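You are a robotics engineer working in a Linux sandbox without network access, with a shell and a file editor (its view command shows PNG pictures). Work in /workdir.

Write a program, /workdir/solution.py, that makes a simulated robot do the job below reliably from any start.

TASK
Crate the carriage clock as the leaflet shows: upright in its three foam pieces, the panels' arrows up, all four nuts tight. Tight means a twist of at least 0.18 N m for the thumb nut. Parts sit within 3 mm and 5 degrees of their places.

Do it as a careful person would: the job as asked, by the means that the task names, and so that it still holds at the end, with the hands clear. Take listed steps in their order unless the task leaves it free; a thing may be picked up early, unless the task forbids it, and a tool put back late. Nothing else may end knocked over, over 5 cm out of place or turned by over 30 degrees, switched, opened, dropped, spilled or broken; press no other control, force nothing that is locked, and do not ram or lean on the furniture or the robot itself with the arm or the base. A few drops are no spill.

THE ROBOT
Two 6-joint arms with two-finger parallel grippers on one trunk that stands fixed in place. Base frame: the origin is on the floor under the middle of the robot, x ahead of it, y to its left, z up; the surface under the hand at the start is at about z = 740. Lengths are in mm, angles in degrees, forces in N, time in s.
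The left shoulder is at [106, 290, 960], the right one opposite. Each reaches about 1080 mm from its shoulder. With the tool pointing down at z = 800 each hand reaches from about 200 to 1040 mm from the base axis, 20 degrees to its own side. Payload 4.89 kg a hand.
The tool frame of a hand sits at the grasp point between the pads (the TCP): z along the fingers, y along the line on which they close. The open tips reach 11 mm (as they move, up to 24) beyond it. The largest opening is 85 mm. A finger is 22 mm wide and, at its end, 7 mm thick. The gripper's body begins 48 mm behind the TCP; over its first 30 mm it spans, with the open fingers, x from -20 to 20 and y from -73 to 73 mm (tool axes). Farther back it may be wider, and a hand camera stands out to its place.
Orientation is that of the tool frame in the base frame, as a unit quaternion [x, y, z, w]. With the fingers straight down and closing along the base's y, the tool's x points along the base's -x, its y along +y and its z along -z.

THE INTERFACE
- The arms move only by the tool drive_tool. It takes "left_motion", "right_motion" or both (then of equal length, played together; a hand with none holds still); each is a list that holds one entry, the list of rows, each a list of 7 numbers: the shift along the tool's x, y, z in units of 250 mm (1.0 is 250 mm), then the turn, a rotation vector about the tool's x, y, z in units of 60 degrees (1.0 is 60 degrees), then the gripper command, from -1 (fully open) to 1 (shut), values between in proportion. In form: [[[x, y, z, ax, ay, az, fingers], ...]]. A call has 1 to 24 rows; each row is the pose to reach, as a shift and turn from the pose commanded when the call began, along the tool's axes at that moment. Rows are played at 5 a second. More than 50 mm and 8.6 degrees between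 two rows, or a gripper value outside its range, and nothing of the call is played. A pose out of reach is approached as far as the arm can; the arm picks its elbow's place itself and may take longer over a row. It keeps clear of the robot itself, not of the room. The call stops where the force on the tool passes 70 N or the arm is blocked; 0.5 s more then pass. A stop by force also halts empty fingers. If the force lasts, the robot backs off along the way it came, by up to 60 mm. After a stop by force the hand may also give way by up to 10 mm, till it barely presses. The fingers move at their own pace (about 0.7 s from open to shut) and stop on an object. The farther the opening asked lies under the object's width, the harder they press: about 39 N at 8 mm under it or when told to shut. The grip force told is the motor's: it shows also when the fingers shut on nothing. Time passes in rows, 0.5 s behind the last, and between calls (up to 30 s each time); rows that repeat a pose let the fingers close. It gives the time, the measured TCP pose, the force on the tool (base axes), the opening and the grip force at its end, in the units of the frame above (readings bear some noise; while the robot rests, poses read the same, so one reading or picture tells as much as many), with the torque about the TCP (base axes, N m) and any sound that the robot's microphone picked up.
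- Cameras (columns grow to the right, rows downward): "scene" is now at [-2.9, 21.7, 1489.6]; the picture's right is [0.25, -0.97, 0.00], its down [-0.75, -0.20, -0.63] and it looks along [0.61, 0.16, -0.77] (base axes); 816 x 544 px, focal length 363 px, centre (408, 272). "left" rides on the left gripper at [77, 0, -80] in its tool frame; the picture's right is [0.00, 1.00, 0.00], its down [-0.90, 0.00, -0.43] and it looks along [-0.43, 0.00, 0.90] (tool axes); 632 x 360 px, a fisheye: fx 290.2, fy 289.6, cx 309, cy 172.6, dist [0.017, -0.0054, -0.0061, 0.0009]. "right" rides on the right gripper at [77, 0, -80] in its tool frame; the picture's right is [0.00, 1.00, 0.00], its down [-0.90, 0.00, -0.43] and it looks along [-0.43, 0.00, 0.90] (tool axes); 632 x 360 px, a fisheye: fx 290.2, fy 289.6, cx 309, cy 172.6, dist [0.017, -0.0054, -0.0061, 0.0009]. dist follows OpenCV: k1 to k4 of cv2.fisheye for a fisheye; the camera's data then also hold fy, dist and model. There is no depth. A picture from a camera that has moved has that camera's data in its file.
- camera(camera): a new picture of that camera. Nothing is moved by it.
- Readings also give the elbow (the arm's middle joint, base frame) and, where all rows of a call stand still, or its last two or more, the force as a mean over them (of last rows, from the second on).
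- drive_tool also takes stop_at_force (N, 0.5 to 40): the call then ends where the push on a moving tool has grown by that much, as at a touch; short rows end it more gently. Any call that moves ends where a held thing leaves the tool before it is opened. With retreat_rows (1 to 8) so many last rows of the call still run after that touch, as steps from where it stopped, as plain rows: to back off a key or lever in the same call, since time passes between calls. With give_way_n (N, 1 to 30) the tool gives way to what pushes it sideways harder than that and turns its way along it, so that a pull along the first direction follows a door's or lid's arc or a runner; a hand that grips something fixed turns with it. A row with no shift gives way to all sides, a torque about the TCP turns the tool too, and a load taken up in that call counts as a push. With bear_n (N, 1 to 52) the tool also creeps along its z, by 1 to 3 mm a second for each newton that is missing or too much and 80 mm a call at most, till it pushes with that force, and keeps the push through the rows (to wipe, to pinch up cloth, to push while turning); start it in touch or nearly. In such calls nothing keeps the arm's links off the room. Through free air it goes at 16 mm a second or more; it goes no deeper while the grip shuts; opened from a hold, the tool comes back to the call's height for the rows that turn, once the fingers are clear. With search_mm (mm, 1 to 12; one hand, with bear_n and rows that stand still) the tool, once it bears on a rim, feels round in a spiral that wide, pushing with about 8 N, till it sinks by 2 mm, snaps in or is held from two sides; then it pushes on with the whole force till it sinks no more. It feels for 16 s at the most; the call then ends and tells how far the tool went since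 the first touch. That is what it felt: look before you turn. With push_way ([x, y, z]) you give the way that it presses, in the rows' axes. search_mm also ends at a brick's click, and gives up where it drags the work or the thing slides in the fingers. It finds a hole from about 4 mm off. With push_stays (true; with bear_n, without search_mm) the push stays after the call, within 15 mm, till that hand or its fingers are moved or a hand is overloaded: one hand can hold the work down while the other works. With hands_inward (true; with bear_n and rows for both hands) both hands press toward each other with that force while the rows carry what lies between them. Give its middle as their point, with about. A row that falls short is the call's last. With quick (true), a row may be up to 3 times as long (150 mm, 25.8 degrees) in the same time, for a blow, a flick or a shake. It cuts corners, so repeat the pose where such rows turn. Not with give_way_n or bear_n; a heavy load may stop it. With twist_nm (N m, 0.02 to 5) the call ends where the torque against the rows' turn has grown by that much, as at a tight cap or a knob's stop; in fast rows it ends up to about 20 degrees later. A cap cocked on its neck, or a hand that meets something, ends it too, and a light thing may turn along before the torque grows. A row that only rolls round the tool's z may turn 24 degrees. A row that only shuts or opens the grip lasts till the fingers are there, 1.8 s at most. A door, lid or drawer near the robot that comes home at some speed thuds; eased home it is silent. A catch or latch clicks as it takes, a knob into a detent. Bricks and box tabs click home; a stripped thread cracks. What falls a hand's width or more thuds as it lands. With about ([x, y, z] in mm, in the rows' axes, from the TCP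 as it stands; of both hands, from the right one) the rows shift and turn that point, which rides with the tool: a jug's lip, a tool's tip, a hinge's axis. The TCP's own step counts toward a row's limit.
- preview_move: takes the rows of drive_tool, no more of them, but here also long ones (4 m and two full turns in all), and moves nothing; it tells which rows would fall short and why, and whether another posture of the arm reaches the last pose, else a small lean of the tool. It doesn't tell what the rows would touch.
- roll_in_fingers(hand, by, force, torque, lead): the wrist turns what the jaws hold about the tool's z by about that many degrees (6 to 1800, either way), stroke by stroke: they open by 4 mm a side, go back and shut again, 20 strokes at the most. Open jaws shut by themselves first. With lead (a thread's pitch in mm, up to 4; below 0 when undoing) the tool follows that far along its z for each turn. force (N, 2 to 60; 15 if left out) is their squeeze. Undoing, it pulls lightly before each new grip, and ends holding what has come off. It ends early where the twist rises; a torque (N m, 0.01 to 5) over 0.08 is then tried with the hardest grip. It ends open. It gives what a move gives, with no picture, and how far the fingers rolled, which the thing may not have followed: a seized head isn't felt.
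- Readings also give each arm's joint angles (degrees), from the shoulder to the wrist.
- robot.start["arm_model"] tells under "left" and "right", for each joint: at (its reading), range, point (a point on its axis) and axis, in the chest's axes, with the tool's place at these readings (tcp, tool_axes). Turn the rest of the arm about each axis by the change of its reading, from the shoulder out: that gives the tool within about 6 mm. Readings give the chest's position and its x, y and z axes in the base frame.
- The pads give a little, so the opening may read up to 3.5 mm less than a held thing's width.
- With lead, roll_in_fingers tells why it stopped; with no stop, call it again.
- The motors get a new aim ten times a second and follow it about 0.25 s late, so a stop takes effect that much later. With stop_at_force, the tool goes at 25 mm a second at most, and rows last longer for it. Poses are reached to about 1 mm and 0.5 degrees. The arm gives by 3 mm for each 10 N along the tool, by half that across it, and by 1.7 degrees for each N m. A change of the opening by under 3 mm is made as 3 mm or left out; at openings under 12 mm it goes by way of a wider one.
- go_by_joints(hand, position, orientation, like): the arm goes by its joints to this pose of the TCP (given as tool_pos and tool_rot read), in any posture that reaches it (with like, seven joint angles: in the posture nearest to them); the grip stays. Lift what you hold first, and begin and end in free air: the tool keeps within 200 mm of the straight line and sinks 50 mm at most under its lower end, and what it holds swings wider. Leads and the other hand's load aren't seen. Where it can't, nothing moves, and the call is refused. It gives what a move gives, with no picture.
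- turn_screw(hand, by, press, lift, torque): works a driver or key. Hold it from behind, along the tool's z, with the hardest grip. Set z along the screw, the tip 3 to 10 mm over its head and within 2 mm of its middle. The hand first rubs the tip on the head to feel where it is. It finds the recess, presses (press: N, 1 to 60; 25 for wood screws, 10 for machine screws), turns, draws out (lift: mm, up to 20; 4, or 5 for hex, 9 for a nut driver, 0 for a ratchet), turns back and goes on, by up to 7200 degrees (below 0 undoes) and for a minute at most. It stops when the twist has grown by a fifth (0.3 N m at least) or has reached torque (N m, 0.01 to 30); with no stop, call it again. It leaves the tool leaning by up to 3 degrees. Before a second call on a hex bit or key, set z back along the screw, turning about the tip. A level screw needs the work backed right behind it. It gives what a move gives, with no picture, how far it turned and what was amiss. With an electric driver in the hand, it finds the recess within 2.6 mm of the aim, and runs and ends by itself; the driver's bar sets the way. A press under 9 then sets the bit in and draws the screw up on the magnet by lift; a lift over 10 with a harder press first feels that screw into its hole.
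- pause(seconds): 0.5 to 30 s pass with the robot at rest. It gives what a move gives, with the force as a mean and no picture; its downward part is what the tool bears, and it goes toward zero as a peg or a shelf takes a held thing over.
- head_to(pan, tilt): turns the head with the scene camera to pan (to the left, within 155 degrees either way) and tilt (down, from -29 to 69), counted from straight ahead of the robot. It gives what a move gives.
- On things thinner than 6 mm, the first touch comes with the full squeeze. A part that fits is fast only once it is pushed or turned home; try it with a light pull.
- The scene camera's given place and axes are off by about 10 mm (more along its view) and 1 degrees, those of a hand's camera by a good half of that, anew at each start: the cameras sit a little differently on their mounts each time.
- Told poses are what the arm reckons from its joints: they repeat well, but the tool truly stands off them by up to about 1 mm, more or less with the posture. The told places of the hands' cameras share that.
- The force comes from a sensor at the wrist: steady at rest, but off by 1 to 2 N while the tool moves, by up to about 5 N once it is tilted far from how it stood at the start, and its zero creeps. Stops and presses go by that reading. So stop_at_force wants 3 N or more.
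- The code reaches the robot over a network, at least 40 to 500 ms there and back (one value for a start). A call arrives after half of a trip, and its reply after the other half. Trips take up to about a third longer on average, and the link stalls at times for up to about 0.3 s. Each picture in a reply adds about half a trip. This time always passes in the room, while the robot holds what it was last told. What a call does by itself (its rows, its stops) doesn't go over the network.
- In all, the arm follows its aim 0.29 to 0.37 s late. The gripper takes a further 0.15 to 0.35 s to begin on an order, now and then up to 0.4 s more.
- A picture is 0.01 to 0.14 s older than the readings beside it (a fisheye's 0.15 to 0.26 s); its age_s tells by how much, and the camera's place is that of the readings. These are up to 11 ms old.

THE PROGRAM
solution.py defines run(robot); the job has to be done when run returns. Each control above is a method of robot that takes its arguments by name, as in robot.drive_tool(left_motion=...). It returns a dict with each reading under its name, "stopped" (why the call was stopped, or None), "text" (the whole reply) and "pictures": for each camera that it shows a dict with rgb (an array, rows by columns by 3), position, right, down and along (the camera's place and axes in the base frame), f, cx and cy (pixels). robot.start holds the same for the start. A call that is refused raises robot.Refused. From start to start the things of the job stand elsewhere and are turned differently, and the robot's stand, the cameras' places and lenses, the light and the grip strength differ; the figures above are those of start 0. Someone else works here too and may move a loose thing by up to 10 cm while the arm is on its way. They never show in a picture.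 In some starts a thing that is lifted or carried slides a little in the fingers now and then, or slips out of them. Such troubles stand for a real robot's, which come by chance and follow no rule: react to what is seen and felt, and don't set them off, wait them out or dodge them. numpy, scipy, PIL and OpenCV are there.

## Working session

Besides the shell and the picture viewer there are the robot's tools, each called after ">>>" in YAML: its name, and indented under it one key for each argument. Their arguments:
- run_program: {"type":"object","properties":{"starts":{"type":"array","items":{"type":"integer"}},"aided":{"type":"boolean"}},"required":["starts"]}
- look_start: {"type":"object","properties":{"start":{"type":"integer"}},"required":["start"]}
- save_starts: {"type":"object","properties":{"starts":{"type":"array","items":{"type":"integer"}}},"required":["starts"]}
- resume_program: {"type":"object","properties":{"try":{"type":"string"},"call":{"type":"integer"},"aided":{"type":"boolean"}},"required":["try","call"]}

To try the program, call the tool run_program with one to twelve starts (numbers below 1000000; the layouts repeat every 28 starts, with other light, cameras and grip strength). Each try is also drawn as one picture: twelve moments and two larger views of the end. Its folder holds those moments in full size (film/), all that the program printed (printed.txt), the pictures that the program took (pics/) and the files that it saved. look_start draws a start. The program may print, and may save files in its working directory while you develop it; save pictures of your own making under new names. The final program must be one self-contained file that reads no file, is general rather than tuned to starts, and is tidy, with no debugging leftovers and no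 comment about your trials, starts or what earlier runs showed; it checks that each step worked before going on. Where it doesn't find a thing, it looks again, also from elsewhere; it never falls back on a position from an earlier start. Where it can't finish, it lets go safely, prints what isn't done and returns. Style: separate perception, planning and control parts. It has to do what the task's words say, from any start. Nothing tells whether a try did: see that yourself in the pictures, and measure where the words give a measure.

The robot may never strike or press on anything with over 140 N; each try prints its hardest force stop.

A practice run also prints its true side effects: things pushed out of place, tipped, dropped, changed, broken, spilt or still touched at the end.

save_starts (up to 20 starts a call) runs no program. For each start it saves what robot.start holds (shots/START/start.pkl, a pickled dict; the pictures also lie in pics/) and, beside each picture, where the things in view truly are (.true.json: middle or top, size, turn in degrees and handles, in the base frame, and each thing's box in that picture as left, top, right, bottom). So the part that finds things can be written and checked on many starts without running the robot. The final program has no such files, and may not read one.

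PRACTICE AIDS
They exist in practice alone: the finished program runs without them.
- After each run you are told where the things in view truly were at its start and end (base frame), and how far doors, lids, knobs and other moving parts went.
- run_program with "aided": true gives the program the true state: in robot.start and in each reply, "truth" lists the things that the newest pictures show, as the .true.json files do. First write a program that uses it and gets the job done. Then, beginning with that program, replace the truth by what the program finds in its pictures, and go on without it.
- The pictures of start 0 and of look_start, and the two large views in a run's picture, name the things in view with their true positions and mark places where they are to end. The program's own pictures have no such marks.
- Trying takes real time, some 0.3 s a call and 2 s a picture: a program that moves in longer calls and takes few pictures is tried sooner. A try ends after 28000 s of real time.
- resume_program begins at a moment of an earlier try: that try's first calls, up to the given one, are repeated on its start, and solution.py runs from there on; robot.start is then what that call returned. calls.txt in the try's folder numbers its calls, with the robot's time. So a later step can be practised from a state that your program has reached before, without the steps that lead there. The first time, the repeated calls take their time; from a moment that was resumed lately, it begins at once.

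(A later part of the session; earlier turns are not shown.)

```bash
cd /workdir && ls -la . src dev && wc -l src/* dev/*
```

```text
.:
total 40
drwxr-xr-x  8 agent agent 4096 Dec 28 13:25 .
drwxr-xr-x 22 root  root  4096 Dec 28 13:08 ..
drwxr-xr-x  2 agent agent 4096 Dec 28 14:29 dev
drwxr-xr-x  2 agent agent 4096 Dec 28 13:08 pics
drwxr-xr-x 22 agent agent 4096 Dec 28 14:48 runs
drwxr-xr-x 30 agent agent 4096 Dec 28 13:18 shots
-rw-r--r--  1 agent agent  804 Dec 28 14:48 solution.py
drwxr-xr-x  2 agent agent 4096 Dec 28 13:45 src
drwxr-xr-x  3 agent agent 4096 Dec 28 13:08 start0

dev:
total 60
drwxr-xr-x 2 agent agent 4096 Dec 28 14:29 .
drwxr-xr-x 8 agent agent 4096 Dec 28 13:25 ..
-rw-r--r-- 1 agent agent  666 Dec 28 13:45 build.py
-rw-r--r-- 1 agent agent 4840 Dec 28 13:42 dv.py
-rw-r--r-- 1 agent agent 2103 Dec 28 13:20 ex.py
-rw-r--r-- 1 agent agent 7608 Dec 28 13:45 exp1.py
-rw-r--r-- 1 agent agent 7032 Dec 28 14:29 exp2.py
-rw-r--r-- 1 agent agent 1848 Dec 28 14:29 head.py
-rw-r--r-- 1 agent agent 1085 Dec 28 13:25 meas.py
-rw-r--r-- 1 agent agent  600 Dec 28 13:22 mont.py
-rwxr-xr-x 1 agent agent  117 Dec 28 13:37 py
-rw-r--r-- 1 agent agent  889 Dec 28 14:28 show.py

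src:
total 56
drwxr-xr-x 2 agent agent  4096 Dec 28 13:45 .
drwxr-xr-x 8 agent agent  4096 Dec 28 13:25 ..
-rw-r--r-- 1 agent agent  4259 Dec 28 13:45 a_geometry.py
-rw-r--r-- 1 agent agent  9758 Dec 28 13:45 b_shapes.py
-rw-r--r-- 1 agent agent 15693 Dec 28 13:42 c_camera.py
-rw-r--r-- 1 agent agent  2792 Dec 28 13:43 e_reach.py
-rw-r--r-- 1 agent agent   664 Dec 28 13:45 g_routes.py
-rw-r--r-- 1 agent agent  3431 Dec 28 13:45 h_control.py
  144 src/a_geometry.py
  214 src/b_shapes.py
  324 src/c_camera.py
   56 src/e_reach.py
   13 src/g_routes.py
   92 src/h_control.py
   13 dev/build.py
   83 dev/dv.py
   39 dev/ex.py
  121 dev/exp1.py
  105 dev/exp2.py
   25 dev/head.py
   21 dev/meas.py
   10 dev/mont.py
    2 dev/py
   16 dev/show.py
 1278 total
```

```bash
cd /workdir && cat src/a_geometry.py src/b_shapes.py
```

```text
import itertools
import math
from dataclasses import dataclass
from functools import cached_property, lru_cache

import cv2
import numpy as np
from scipy import ndimage
from scipy.linalg import block_diag
from scipy.spatial.transform import Rotation


# ======================================================================
# Geometry (mm and degrees; a pose is a 4 x 4 matrix)
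# ======================================================================

UP = np.array([0.0, 0.0, 1.0])
DOWN = np.diag([-1.0, 1.0, -1.0])     # fingers down, camera on the robot's side


def unit(v):
    v = np.asarray(v, float)
    return v / np.maximum(np.linalg.norm(v, axis=-1, keepdims=True), 1e-9)


def spin(rotvec):
    """Rotation matrix of a rotation vector given in degrees."""
    return Rotation.from_rotvec(np.asarray(rotvec, float), degrees=True).as_matrix()


def rot_x(angle):
    c, s = math.cos(math.radians(angle)), math.sin(math.radians(angle))
    return np.array([[1.0, 0, 0], [0, c, -s], [0, s, c]])


def rot_y(angle):
    c, s = math.cos(math.radians(angle)), math.sin(math.radians(angle))
    return np.array([[c, 0, s], [0, 1.0, 0], [-s, 0, c]])


def rot_z(angle):
    c, s = math.cos(math.radians(angle)), math.sin(math.radians(angle))
    return np.array([[c, -s, 0], [s, c, 0], [0, 0, 1.0]])


def rotvec_of(rot):
    return Rotation.from_matrix(rot[:3, :3]).as_rotvec(degrees=True)


def pose(position=(0, 0, 0), rot=None):
    T = np.eye(4)
    T[:3, 3] = position
    if rot is not None:
        T[:3, :3] = rot
    return T


def flat_pose(x, y, z, yaw=0.0):
    return pose((x, y, z), rot_z(yaw))


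def inv(T):
    return pose(-T[:3, :3].T @ T[:3, 3], T[:3, :3].T)


def poses(positions, rots):
    """A stack of poses."""
    positions, rots = np.asarray(positions, float), np.asarray(rots, float)
    T = np.zeros(np.broadcast_shapes(positions.shape[:-1], rots.shape[:-2]) + (4, 4))
    T[..., :3, :3], T[..., :3, 3], T[..., 3, 3] = rots, positions, 1.0
    return T


def apply(T, points):
    return np.asarray(points, float) @ T[:3, :3].T + T[:3, 3]


def shifted(T, by):
    """The pose moved by a vector of the outer frame."""
    return pose(T[:3, 3] + np.asarray(by, float), T[:3, :3])


def yaw_of(T):
    return math.degrees(math.atan2(T[1, 0], T[0, 0]))


def tilt_of(T):
    return math.degrees(math.acos(np.clip(T[2, 2], -1, 1)))


def wrap(angle, period=360.0):
    return (angle + period / 2) % period - period / 2


def gap(A, B):
    """Distance and angle between two poses."""
    return (float(np.linalg.norm(A[:3, 3] - B[:3, 3])),
            float(np.linalg.norm(rotvec_of(A[:3, :3].T @ B[:3, :3]))))


def blend(A, B, share):
    turn = rotvec_of(A[:3, :3].T @ B[:3, :3])
    return pose(A[:3, 3] + share * (B[:3, 3] - A[:3, 3]), A[:3, :3] @ spin(share * turn))


def frame_with_z(z, x_hint=(1.0, 0.0, 0.0)):
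    """A rotation with the given z axis and its x axis nearest to the hint."""
    z = unit(z)
    x = np.asarray(x_hint, float) - z * np.dot(x_hint, z)
    if np.linalg.norm(x) < 1e-3:
        x = np.cross(z, (0.0, 1.0, 0.1))
    x = unit(x)
    return np.column_stack([x, np.cross(z, x), z])


def box_distance(points, boxes):
    """Distance of each point to the nearest of some axis-aligned boxes, negative inside."""
    middle, half = boxes.mean(1), (boxes[:, 1] - boxes[:, 0]) / 2
    beyond = np.abs(points[:, None] - middle) - half
    return (np.linalg.norm(np.maximum(beyond, 0), axis=2) + np.minimum(beyond.max(2), 0)).min(1)


def grid_points(*axes):
    return np.stack(np.meshgrid(*axes, indexing="ij"), -1).reshape(-1, len(axes))


def lean_of(tool):
    """The rotation vector that leans a tool from straight down to where it points."""
    axis = np.cross(-UP, tool[:3, 2])
    return unit(axis) * math.degrees(math.acos(np.clip(-tool[2, 2], -1, 1)))


def heading_of(tool):
    """A tool's turn about its own axis, counted like a yaw: 0 with the camera on the robot's side."""
    return yaw_of(spin(-lean_of(tool)) @ tool[:3, :3] @ DOWN)


def tool_pose(position, heading=0.0, lean=(0.0, 0.0, 0.0)):
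    return pose(position, spin(lean) @ rot_z(heading) @ DOWN)


def backed(tool, distance):
    """A tool pose drawn back along the fingers."""
    return tool @ pose((0.0, 0.0, -distance))
from a_geometry import *


# ======================================================================
# Shapes of the parts and of the hand
# ======================================================================

class Shape:
    """A rigid shape made of blocks (x0, x1, y0, y1, z0, z1), less some cut-outs.

    It holds boxes that hide things, solids for clearance tests, and points along its
    edges for matching with pictures. Rings (x, y, z, radius) are drawn circles;
    rods (x, y, z0, z1, radius) are upright cylinders, seen by their outline.
    """

    def __init__(self, blocks=(), cuts=(), rings=(), rods=(), extras=(), step=3.0):
        self.boxes = np.zeros((0, 2, 3))
        self._rows = []
        if len(blocks):
            self._add_blocks(np.reshape(blocks, (-1, 3, 2)), np.reshape(cuts, (-1, 3, 2)), step)
        for x, y, z, radius in rings:
            for a in np.linspace(0, 2 * np.pi, int(max(12, 4 * radius / step)), endpoint=False):
                c, s = math.cos(a), math.sin(a)
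                self._add_point((x + radius * c, y + radius * s, z), (-s, c, 0), UP, UP, (99, 99), 0)
        for x, y, z0, z1, radius in rods:
            for z, side in itertools.product(np.arange(z0 + 1, z1, step), (-radius, radius)):
                self._add_point((x, y, z), UP, 0 * UP, 0 * UP, (99, 99), side)
        rows = np.array(self._rows)
        self.points, self.tangents = rows[:, 0:3], rows[:, 3:6]
        self.normals = rows[:, 6:12].reshape(-1, 2, 3)
        self.face_widths, self.bulge = rows[:, 12:14], rows[:, 14]
        self.solids = np.concatenate([self.boxes, np.reshape(extras, (-1, 3, 2)).transpose(0, 2, 1)])
        self.bounds = np.array([self.solids[:, 0].min(0), self.solids[:, 1].max(0)])
        self.corners = grid_points(*self.bounds.T)
        self.centre = self.bounds.mean(0)
        self.radius = float(np.linalg.norm(self.bounds[1] - self.centre))

    def _add_point(self, point, tangent, normal_a, normal_b, widths, bulge):
        self._rows.append([*point, *tangent, *normal_a, *normal_b, *widths, bulge])

    def _add_blocks(self, blocks, cuts, step):
        planes = [np.unique(np.concatenate([blocks[:, k].ravel(), cuts[:, k].ravel()])) for k in range(3)]
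        middles = np.stack(np.meshgrid(*[(p[1:] + p[:-1]) / 2 for p in planes], indexing="ij"), -1)

        def covered(boxes):
            inside = (middles[..., None, :] > boxes[:, :, 0]) & (middles[..., None, :] < boxes[:, :, 1])
            return inside.all(-1).any(-1)

        full = covered(blocks) & ~covered(cuts)
        self.boxes = self._merge_cells(full.copy(), planes)
        for axis in range(3):
            order = [axis, (axis + 1) % 3, (axis + 2) % 3]
            self._add_edges(np.pad(full, 1).transpose(order), [planes[k] for k in order], np.eye(3)[order], step)

    @staticmethod
    def _merge_cells(left, planes):
        boxes = []
        while left.any():
            lo = np.argwhere(left)[0]
            hi = lo + 1
            for axis in range(3):
                while hi[axis] < left.shape[axis]:
                    wider = hi + np.eye(3, dtype=int)[axis]
                    if not left[tuple(map(slice, lo, wider))].all():
                        break
                    hi = wider
            left[tuple(map(slice, lo, hi))] = False
            boxes.append([[planes[k][end[k]] for k in range(3)] for end in (lo, hi)])
        return np.array(boxes, float)

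    def _add_edges(self, full, planes, axes, step):
        """Edges along axes[0] lie where one or three of the four cells round a grid line are solid."""
        for j, k in itertools.product(range(len(planes[1])), range(len(planes[2]))):
            around = full[1:-1, j:j + 2, k:k + 2]
            start = 0
            for pattern, run in itertools.groupby(map(tuple, around.reshape(-1, 4))):
                first, start = start, start + len(list(run))
                if sum(pattern) not in (1, 3):
                    continue
                convex = sum(pattern) == 1
                a, b = divmod(pattern.index(convex), 2)
                sign = -1 if convex else 1
                normals = sign * (2 * a - 1) * axes[1], sign * (2 * b - 1) * axes[2]
                cells = full[first + 1]
                widths = (self._face_width(cells[j] != cells[j + 1], planes[2], k, b),
                          self._face_width(cells[:, k] != cells[:, k + 1], planes[1], j, a))
                lo, hi = planes[0][first], planes[0][start]
                count = int(max(2, round((hi - lo) / step)))
                for t in np.linspace(lo, hi, 2 * count + 1)[1::2]:
                    point = np.array([t, planes[1][j], planes[2][k]]) @ axes
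                    self._add_point(point, axes[0], *normals, widths, 0)

    @staticmethod
    def _face_width(is_face, plane, index, upward):
        end = index
        while is_face[end + upward]:
            end += 1 if upward else -1
        return abs(plane[end] - plane[index])


def block(length, width, z0, z1, x=0.0, y=0.0):
    return (x - length / 2, x + length / 2, y - width / 2, y + width / 2, z0, z1)


TABLE_Z = 740.0
CORNERS = [(-1, -1), (1, -1), (1, 1), (-1, 1)]
ROD_OFFSET = 68.0
ROD_XY = [(ROD_OFFSET * a, ROD_OFFSET * b) for a, b in CORNERS]
DECK_Z = 26.0
ROD_TOP_Z = 172.0
NUT_HEIGHT = 14.0
NUT_RADIUS = 14.0


def foam(height, cuts):
    notches = [block(23, 23, 0, height, 63 * a, 63 * b) for a, b in CORNERS]
    return Shape([block(126, 126, 0, height)], notches + cuts)


# Each part has its origin in the middle of its underside (a post: in its middle).
SHAPES = {
    "base": Shape([block(170, 170, 16, DECK_Z)]
                  + [block(40, 40, 0, 16, 64 * a, 64 * b) for a, b in CORNERS]
                  + [block(104, 10, DECK_Z, 34, y=79 * a) for a in (-1, 1)]
                  + [block(10, 104, DECK_Z, 34, x=79 * a) for a in (-1, 1)],
                  rings=[(x, y, ROD_TOP_Z, 2.8) for x, y in ROD_XY],
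                  rods=[(x, y, DECK_Z + 10, ROD_TOP_Z - 3, 2.8) for x, y in ROD_XY],
                  extras=[block(6, 6, DECK_Z, ROD_TOP_Z, x, y) for x, y in ROD_XY]),
    "cradle": foam(34, [block(51, 51, 12, 34)]),
    "collar": foam(54, [block(51, 51, 0, 54)]),
    "pad": foam(20, [block(27, 33, 0, 20, x=30 * a) for a in (-1, 1)]),
    "clock": Shape([block(47, 47, 0, 6), block(44.6, 44.6, 6, 62), block(47, 47, 62, 67)],
                   extras=[block(30, 6, 67, 75)]),
    "post": Shape([block(30, 30, -55, 55)],
                  [block(8, 8, -55, 55), block(12, 8, -55, 55, x=15), block(8, 12, -55, 55, y=15)]),
    "panel": Shape([block(116, 6, 0, 109)]),
    "top": Shape([block(170, 170, 0, 6), block(90, 18, 6, 20)], rings=[(x, y, 6, 4.2) for x, y in ROD_XY]),
    "bar": Shape([block(170, 24, 0, 12)], rings=[(ROD_OFFSET * a, 0, 12, 4.2) for a in (-1, 1)]),
    "nut": Shape(rings=[(0, 0, NUT_HEIGHT, NUT_RADIUS), (0, 0, NUT_HEIGHT, 3.3)],
                 extras=[block(*size, 0, NUT_HEIGHT) for size in ((28, 12), (22, 22), (12, 28))]),
    "pegboard": Shape([block(110, 110, 0, 8)]),
    "rack": Shape([block(150, 150, 0, 6)]),
}


def tip_reach(opening):
    """How far the finger tips reach beyond the TCP; they swing on a four-bar linkage."""
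    return -32.6 + math.sqrt(57.15 ** 2 - (min(opening, 86) / 2 - 5.2) ** 2)


def both_fingers(blocks):
    return blocks + [(x0, x1, -y1, -y0, z0, z1) for x0, x1, y0, y1, z0, z1 in blocks]


@lru_cache(maxsize=None)
def hand_shape(opening):
    """Fingers, links, body and camera in the tool frame, for an opening in whole mm."""
    half, tip = opening / 2, tip_reach(opening)
    links = [(-11, 11, half, half + 7.5, tip - 42, tip),
             (-11, 11, half, half + 14, tip - 44, tip - 9),
             (-14, 14, half, half + 31, tip - 62, tip - 44),
             (-19, 19, min(half + 2, 20), (half + 104) / 2, -70, tip - 58),
             (-19, 19, 0, 73, -105, -66)]
    body = [block(40, 50, -105, -48), block(76, 44, -190, -100), block(44, 76, -190, -100),
            block(62, 62, -190, -100), (-56, -30, -16, 16, -125, -87),
            (30, 64, -6, 6, -134, -108), (62, 100, -15, 15, -125, -88)]
    return Shape(both_fingers(links) + body, step=5.0)


def pad_shape(opening):
    """The two grey finger pads as the hand's own camera sees them."""
    half, tip = opening / 2, tip_reach(opening)
    return Shape(both_fingers([(-10.8, 10.8, half + 0.1, half + 6.9, tip - 38.2, tip - 3.4)]), step=1.5)


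@dataclass(eq=False)
class Body:
    """A shape at a pose: in the base frame, or in the tool frame if it rides on a hand."""
    kind: str
    T: np.ndarray
    on_hand: bool = False
    shape: Shape = None
    support: float = 0.0
    only_in: object = None

    def __post_init__(self):
        self.shape = self.shape or SHAPES[self.kind]

    def pose_in(self, view):
        return view.tool @ self.T if self.on_hand else self.T

    @property
    def centre(self):
        return apply(self.T, self.shape.centre)

    @property
    def corners(self):
        return apply(self.T, self.shape.corners)


def clearance(shape, T, bodies, enough=12.0):
    """The least gap between a shape at a pose and some bodies, negative where they overlap."""
    least = enough
    for body in bodies:
        if np.linalg.norm(apply(T, shape.centre) - body.centre) > shape.radius + body.shape.radius + enough:
            continue
        between = inv(body.T) @ T
        for a, b, D in ((shape, body.shape, between), (body.shape, shape, inv(between))):
            points = apply(D, a.points)
            margin = max(least, 0.0)
            points = points[((points > b.bounds[0] - margin) & (points < b.bounds[1] + margin)).all(1)]
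            if len(points):
                least = min(least, float(box_distance(points, b.solids).min()))
    return least
```

```bash
cd /workdir && cat src/c_camera.py
```

```text
from b_shapes import *


# ======================================================================
# Perception: hand cameras and the fitting of shapes to their pictures
# ======================================================================

NOMINAL_MOUNT = pose((77.0, 0.0, -80.0), rot_z(90) @ rot_x(-25.55))


class Lens:
    """Projection of a pinhole or fisheye camera, from the data of one of its pictures."""

    def __init__(self, picture):
        self.focal = np.array([picture["f"], picture.get("fy", picture["f"])], float)
        self.middle = np.array([picture["cx"], picture["cy"]], float)
        self.fisheye = picture.get("model") == "fisheye"
        self.dist = np.resize(np.append(picture.get("dist", []), np.zeros(4)), 4)
        self.size = np.array(picture["rgb"].shape[1::-1])

    def _radius(self, angle):
        if not self.fisheye:
            return np.tan(np.minimum(angle, 1.5))
        k, t = self.dist.tolist(), angle * angle
        return angle * (1 + t * (k[0] + t * (k[1] + t * (k[2] + t * k[3]))))

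    def project(self, local):
        r = np.hypot(local[..., 0], local[..., 1]) + 1e-6
        scale = self._radius(np.minimum(np.arctan2(r, local[..., 2]), 1.5)) / r
        return local[..., :2] * scale[..., None] * self.focal.astype(local.dtype) + self.middle.astype(local.dtype)

    def rays(self, pixels):
        d = (np.asarray(pixels, float) - self.middle) / self.focal
        r = np.linalg.norm(d, axis=-1, keepdims=True) + 1e-9
        angles = np.linspace(0, 1.45, 400)
        angle = np.interp(r, self._radius(angles), angles)
        return np.concatenate([d / r * np.sin(angle), np.cos(angle)], -1)

    def covers(self, pixels, margin=4):
        inside = ((pixels > margin) & (pixels < self.size - 1 - margin)).all(-1)
        return inside & (np.linalg.norm((pixels - self.middle) / self.focal, axis=-1) < 1.04)


class Mount:
    """Where a camera truly sits on its hand."""

    def __init__(self):
        self.T = NOMINAL_MOUNT.copy()


class View:
    """One picture of a hand camera, with the pose and opening of that hand."""

    def __init__(self, picture, mount, tool, opening):
        self.rgb = np.ascontiguousarray(picture["rgb"][..., :3], np.uint8)
        self.lens = Lens(picture)
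        self.mount = mount
        self.opening = opening
        left, _, right = np.linalg.svd(np.column_stack([picture[k] for k in ("right", "down", "along")]))
        self.tool = pose(tool[:3, 3], left @ right @ NOMINAL_MOUNT[:3, :3].T)

    @property
    def camera(self):
        return self.tool @ self.mount.T

    @cached_property
    def finger_boxes(self):
        boxes = hand_shape(round(self.opening)).boxes
        return boxes[boxes[:, 1, 2] > -80] + np.array([[-1.0], [1.0]])

    @cached_property
    def edge_maps(self):
        """For eight directions: how near each pixel is to a colour edge of that direction (0 to 255)."""
        smooth = cv2.GaussianBlur(np.sqrt(self.rgb.astype(np.float32) + 20) * 24, (0, 0), 1.0)
        dx, dy = cv2.Sobel(smooth, cv2.CV_32F, 1, 0), cv2.Sobel(smooth, cv2.CV_32F, 0, 1)
        xx, yy, xy = (dx * dx).sum(2), (dy * dy).sum(2), (dx * dy).sum(2)
        across, strength = 0.5 * np.arctan2(2 * xy, xx - yy), np.sqrt(np.hypot(xx - yy, 2 * xy))
        edges = cv2.Canny(*[(strength * f(across)).astype(np.int16) for f in (np.cos, np.sin)], 25, 50, L2gradient=True)
        maps = []
        for k in range(8):
            along = (edges > 0) & (np.abs(wrap(np.degrees(across) + 90 - 22.5 * k, 180)) < 20)
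            distance = cv2.distanceTransform((~along).astype(np.uint8), cv2.DIST_L2, 3)
            maps.append((255 / (1 + (distance / 2.0) ** 2)).astype(np.uint8))
        return np.array(maps)

    @cached_property
    def clear(self):
        """Mask of the pixels that are neither outside the lens's circle nor covered by the fingers."""
        width, height = self.lens.size
        pixels = grid_points(np.arange(0, height, 4) + 1.5, np.arange(0, width, 4) + 1.5)[:, ::-1]
        eye = self.mount.T[:3, 3]
        far = eye + 250 * self.lens.rays(pixels) @ self.mount.T[:3, :3].T
        free = self.lens.covers(pixels, 2) & ~rays_blocked(far, eye, self.finger_boxes)
        return np.kron(free.reshape(-(-height // 4), -1), np.ones((4, 4), bool))[:height, :width]

    def project(self, points):
        camera = self.camera.astype(points.dtype)
        return self.lens.project((points - camera[:3, 3]) @ camera[:3, :3])

    def hits_plane(self, pixels, z):
        camera = self.camera
        rays = self.lens.rays(pixels) @ camera[:3, :3].T
        return camera[:3, 3] + rays * ((z - camera[2, 3]) / np.minimum(rays[..., 2:], -1e-3))


def sample(image, pixels):
    """Bilinear look-up of an image at an array of pixel positions."""
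    flat = np.asarray(pixels, np.float32).reshape(-1, 2)
    padded = np.resize(flat, (max(1, -(-len(flat) // 1024)), 1024, 2))
    values = cv2.remap(image, padded, None, cv2.INTER_LINEAR, borderMode=cv2.BORDER_REPLICATE)
    return values.reshape(-1, *image.shape[2:])[:len(flat)].reshape(*pixels.shape[:-1], *image.shape[2:])


def rays_blocked(starts, eye, boxes, skip=1.5):
    """Which of the lines from the starts to the eye pass through any of the boxes."""
    way = (eye - starts).astype(np.float32)
    length = np.linalg.norm(way, axis=1, keepdims=True)
    slope = length / np.where(np.abs(way) < 1e-4, 1e-4, way)
    starts, boxes = starts.astype(np.float32), boxes.astype(np.float32)
    near, far = np.float32(skip), length
    for k in range(3):
        a = (boxes[:, 0, k] - starts[:, k, None]) * slope[:, k, None]
        b = (boxes[:, 1, k] - starts[:, k, None]) * slope[:, k, None]
        near, far = np.maximum(near, np.minimum(a, b)), np.minimum(far, np.maximum(a, b))
    return (near < far).any(1)


def hidden(points, view, bodies, fingers=True):
    """Which points the view cannot see for the bodies or its own fingers."""
    eye = view.camera[:3, 3]
    blocked = np.zeros(len(points), bool)
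    if not len(points):
        return blocked
    middle = points.mean(0)
    way, reach = middle - eye, np.linalg.norm(points - middle, axis=1).max()
    screens = [(view.tool, view.finger_boxes)] if fingers else []
    for body in bodies:
        T = body.pose_in(view)
        offset = apply(T, body.shape.centre) - eye
        along = np.clip(offset @ way / (way @ way), 0, 1)
        if len(body.shape.boxes) and np.linalg.norm(offset - along * way) < body.shape.radius + reach * along + 5:
            screens.append((T, body.shape.boxes))
    for T, boxes in screens:
        back = inv(T)
        blocked |= rays_blocked(apply(back, points), apply(back, eye), boxes)
    return blocked


def visible_edges(body, view, others, spacing=2.5):
    """Edge points of a body that a view shows well: indices, places, pixels and pixel normals."""
    shape, T, eye = body.shape, body.pose_in(view), view.camera[:3, 3]
    sight = apply(inv(T), eye) - shape.points
    distance = np.linalg.norm(sight, axis=1)
    sight /= distance[:, None]
    scale = view.lens.focal[0] / distance
    facing = np.einsum("nij,nj->ni", shape.normals, sight)
    thin = (facing.min(1) > 0) & ((facing * shape.face_widths).min(1) * scale < 3.0)
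    across = np.cross(shape.tangents, sight)
    usable = ((facing.max(1) > 0.03) | (shape.bulge != 0)) & ~thin & (np.linalg.norm(across, axis=1) > 0.25)
    index = np.flatnonzero(usable)
    index = index[::max(1, int(spacing / (3.0 * scale.mean())))]
    local = shape.points[index] + shape.bulge[index, None] * unit(across[index])
    points = apply(T, local)
    pixels = view.project(points)
    keep = view.lens.covers(pixels)
    probes = apply(T, local + 0.4 * shape.normals[index].sum(1))[keep]
    screens = [body] + [other for other in others if other is not body]
    keep[keep] = ~hidden(probes, view, screens, fingers=body.kind != "fingers")
    index, points, pixels = index[keep], points[keep], pixels[keep]
    along = unit(view.project(points + 0.5 * shape.tangents[index] @ T[:3, :3].T) - pixels)
    return index, points, pixels, along[:, ::-1] * (-1, 1)


def find_steps(view, pixels, normals, reach):
    """The three best colour steps across each edge point: offsets (pixels) and strengths."""
    offsets = np.arange(-reach - 2, reach + 2.1, 0.5)
    lines = pixels[:, None] + offsets[:, None] * normals[:, None]
    along = (normals[:, ::-1] * (-1, 1))[:, None]
    strips = [sample(view.rgb, lines + t * along).astype(np.float32) for t in (-1.3, 0.0, 1.3)]
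    profile = (strips[0] + strips[1] + strips[2]) / 3
    slope = np.linalg.norm(ndimage.gaussian_filter1d(profile, 1.3, axis=1, order=1), axis=2) * 2
    sideways = np.linalg.norm(ndimage.gaussian_filter1d(strips[2] - strips[0], 1.3, axis=1), axis=2) / 2.6
    before, middle, after = slope[:, 2:-4], slope[:, 3:-3], slope[:, 4:-2]
    strength = (middle - 1.2 * sideways[:, 3:-3]) / np.sqrt((profile[:, 3:-3].mean(2) + 25) / 150)
    strength = np.where((middle > before) & (middle >= after), np.maximum(strength, 0), 0)
    fine = offsets[3:-3] + 0.25 * (after - before) / np.maximum(2 * middle - before - after, 1e-3)
    best = np.argsort(-strength * np.exp(-0.5 * (offsets[3:-3] / (reach + 1)) ** 2), axis=1)[:, :3]
    return np.take_along_axis(fine, best, 1), np.take_along_axis(strength, best, 1)


def step_weight(strength):
    return strength ** 2 / (strength ** 2 + 6.0 ** 2)


@dataclass
class EdgeMatch:
    """Colour steps found near the edges of one body in one view."""
    body: Body
    view: View
    index: np.ndarray
    points: np.ndarray
    gradient: np.ndarray     # pixels across the edge for each mm that its point moves
    offsets: np.ndarray
    strengths: np.ndarray

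    def agreement(self, tolerance=1.0):
        return (step_weight(self.strengths) * np.exp(-0.5 * (self.offsets / tolerance) ** 2)).max(1)


def match_edges(body, view, others, reach):
    index, points, pixels, normals = visible_edges(body, view, others)
    if len(index) < 3:
        return None
    moved = view.project(points[:, None] + 0.1 * np.eye(3))
    gradient = np.einsum("nkj,nj->nk", moved - pixels[:, None], normals) / 0.1
    return EdgeMatch(body, view, index, points, gradient, *find_steps(view, pixels, normals, reach))


def twist_pose(twist):
    return pose(twist[:3], spin(twist[3:]))


def twist_between(A, B):
    D = inv(A) @ B
    return np.concatenate([D[:3, 3], rotvec_of(D)])


def twist_rows(T, points, gradient):
    """How pixel offsets change with a small shift (mm) and turn (degrees) of the frame T."""
    local = gradient @ T[:3, :3]
    return np.hstack([local, np.radians(np.cross(apply(inv(T), points), local))])


# How far a pose is expected to lie from its first guess: x, y, z (mm), then turns (degrees).
RESTING = (30, 30, 0.5, 0.05, 0.05, 20)
FREE = (20, 20, 20, 20, 20, 20)
MOUNT_SPREAD = (5, 5, 5, 1, 1, 1)
ARM_SPREAD = (0.25, 0.25, 0.25, 0.03, 0.03, 0.03)


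def fit(free, views, others=(), fixed=(), reaches=(8, 5, 3, 2), arm_spread=None):
    """Move bodies and mounts until the bodies' edges lie on colour steps in the views.

    free maps each body or mount to its expected spread (or covariance). Fixed bodies are matched but stay;
    the others only hide things. With arm_spread each view's pose may give a little, too.
    Sets each body's support: the share of its visible edges that the pictures confirm.
    """
    free = dict(free)
    bodies = [b for b in free if isinstance(b, Body)] + list(fixed)
    screens = bodies + [b for b in others if b not in bodies]
    if arm_spread is not None:
        free.update({view: arm_spread for view in views})
    name = {item: "tool" if isinstance(item, View) else "T" for item in free}
    guess = {item: getattr(item, name[item]).copy() for item in free}
    column = {item: 6 * k for k, item in enumerate(free)}
    stiffness = block_diag(*[np.linalg.inv(np.diag(np.square(s, dtype=float)) if np.ndim(s) == 1 else s)
                             for s in free.values()])

    def matches_at(reach):
        pairs = [(b, v) for v in views for b in bodies if b.only_in in (None, v)]
        return [m for m in (match_edges(b, v, screens, reach) for b, v in pairs) if m]

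    for reach in reaches:
        terms = []
        for m in matches_at(reach):
            frames = [(m.body, m.body.pose_in(m.view), 1), (m.view.mount, m.view.camera, -1)]
            if not m.body.on_hand:
                frames.append((m.view, m.view.tool, -1))
            frames = [f for f in frames if f[0] in free]
            if frames:
                terms.append((m, np.concatenate([column[item] + np.arange(6) for item, _, _ in frames]),
                              np.hstack([sign * twist_rows(T, m.points, m.gradient) for _, T, sign in frames])))
        away = np.concatenate([twist_between(guess[item], getattr(item, name[item])) for item in free])
        step = np.zeros(len(away))
        for scale in np.geomspace(0.7 * reach, max(0.6, 0.2 * reach), 4):
            H, b = stiffness.copy(), -stiffness @ away
            for m, columns, J in terms:
                misfit = (m.offsets - (J @ step[columns])[:, None]) / scale
                weights = step_weight(m.strengths) * np.exp(-0.5 * misfit ** 2)
                pick = np.arange(len(J)), weights.argmax(1)
                weighted = J.T * weights[pick]
                H[np.ix_(columns, columns)] += weighted @ J
                b[columns] += weighted @ m.offsets[pick]
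            step = np.linalg.solve(H, b)
        for item, k in column.items():
            setattr(item, name[item], getattr(item, name[item]) @ twist_pose(step[k:k + 6]))

    matches = matches_at(2)
    for body in bodies:
        votes = np.concatenate([m.agreement() for m in matches if m.body is body] + [np.zeros(5)])
        body.support = float(votes.mean())
    return matches


def edge_votes(shape, candidates, view, count=48, mask=None):
    """For a stack of poses: summed edge nearness of the edge points that face a view, and their number."""
    pick = np.random.default_rng(0).permutation(np.flatnonzero(shape.bulge == 0))[:count]
    local = (inv(view.camera) @ candidates).astype(np.float32)
    turn = local[:, :3, :3].transpose(0, 2, 1)
    points = shape.points[pick].astype(np.float32) @ turn + local[:, None, :3, 3]
    facing = np.zeros(points.shape[:2], bool)
    for side in range(2):
        facing |= np.einsum("npk,npk->np", shape.normals[pick, side].astype(np.float32) @ turn, points) < 0
    pixels = view.lens.project(points)
    along = view.lens.project(points + shape.tangents[pick].astype(np.float32) @ turn) - pixels
    direction = np.rint(np.arctan2(along[..., 1], along[..., 0]) * (8 / np.pi)).astype(int) % 8
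    u, v = (np.clip(np.rint(pixels[..., k]).astype(int), 0, view.lens.size[k] - 1) for k in range(2))
    seen = facing & (view.clear if mask is None else mask)[v, u]
    return (view.edge_maps[direction, v, u] * seen).sum(1) / 255, seen.sum(1)


def calibrate_on_fingers(views):
    """Set the mount of one hand's camera so that the finger pads fall on their pictures."""
    mount = views[0].mount
    pads = [Body("fingers", pose(), True, pad_shape(view.opening), only_in=view) for view in views]
    shifts = grid_points(np.arange(-12, 12.1, 1.5), np.arange(-12, 12.1, 1.5), np.arange(-18, 18.1, 2))
    shifts = shifts @ mount.T[:3, :3].T
    votes = sum(edge_votes(pad.shape, view.tool @ poses(-shifts, np.eye(3)), view, 80, np.ones_like(view.clear))[0]
                for pad, view in zip(pads, views))
    mount.T = shifted(mount.T, shifts[votes.argmax()])
    fit({mount: MOUNT_SPREAD}, views, fixed=pads, reaches=(6, 4, 3, 2))
    for view in views:
        del view.clear
    return pads
```

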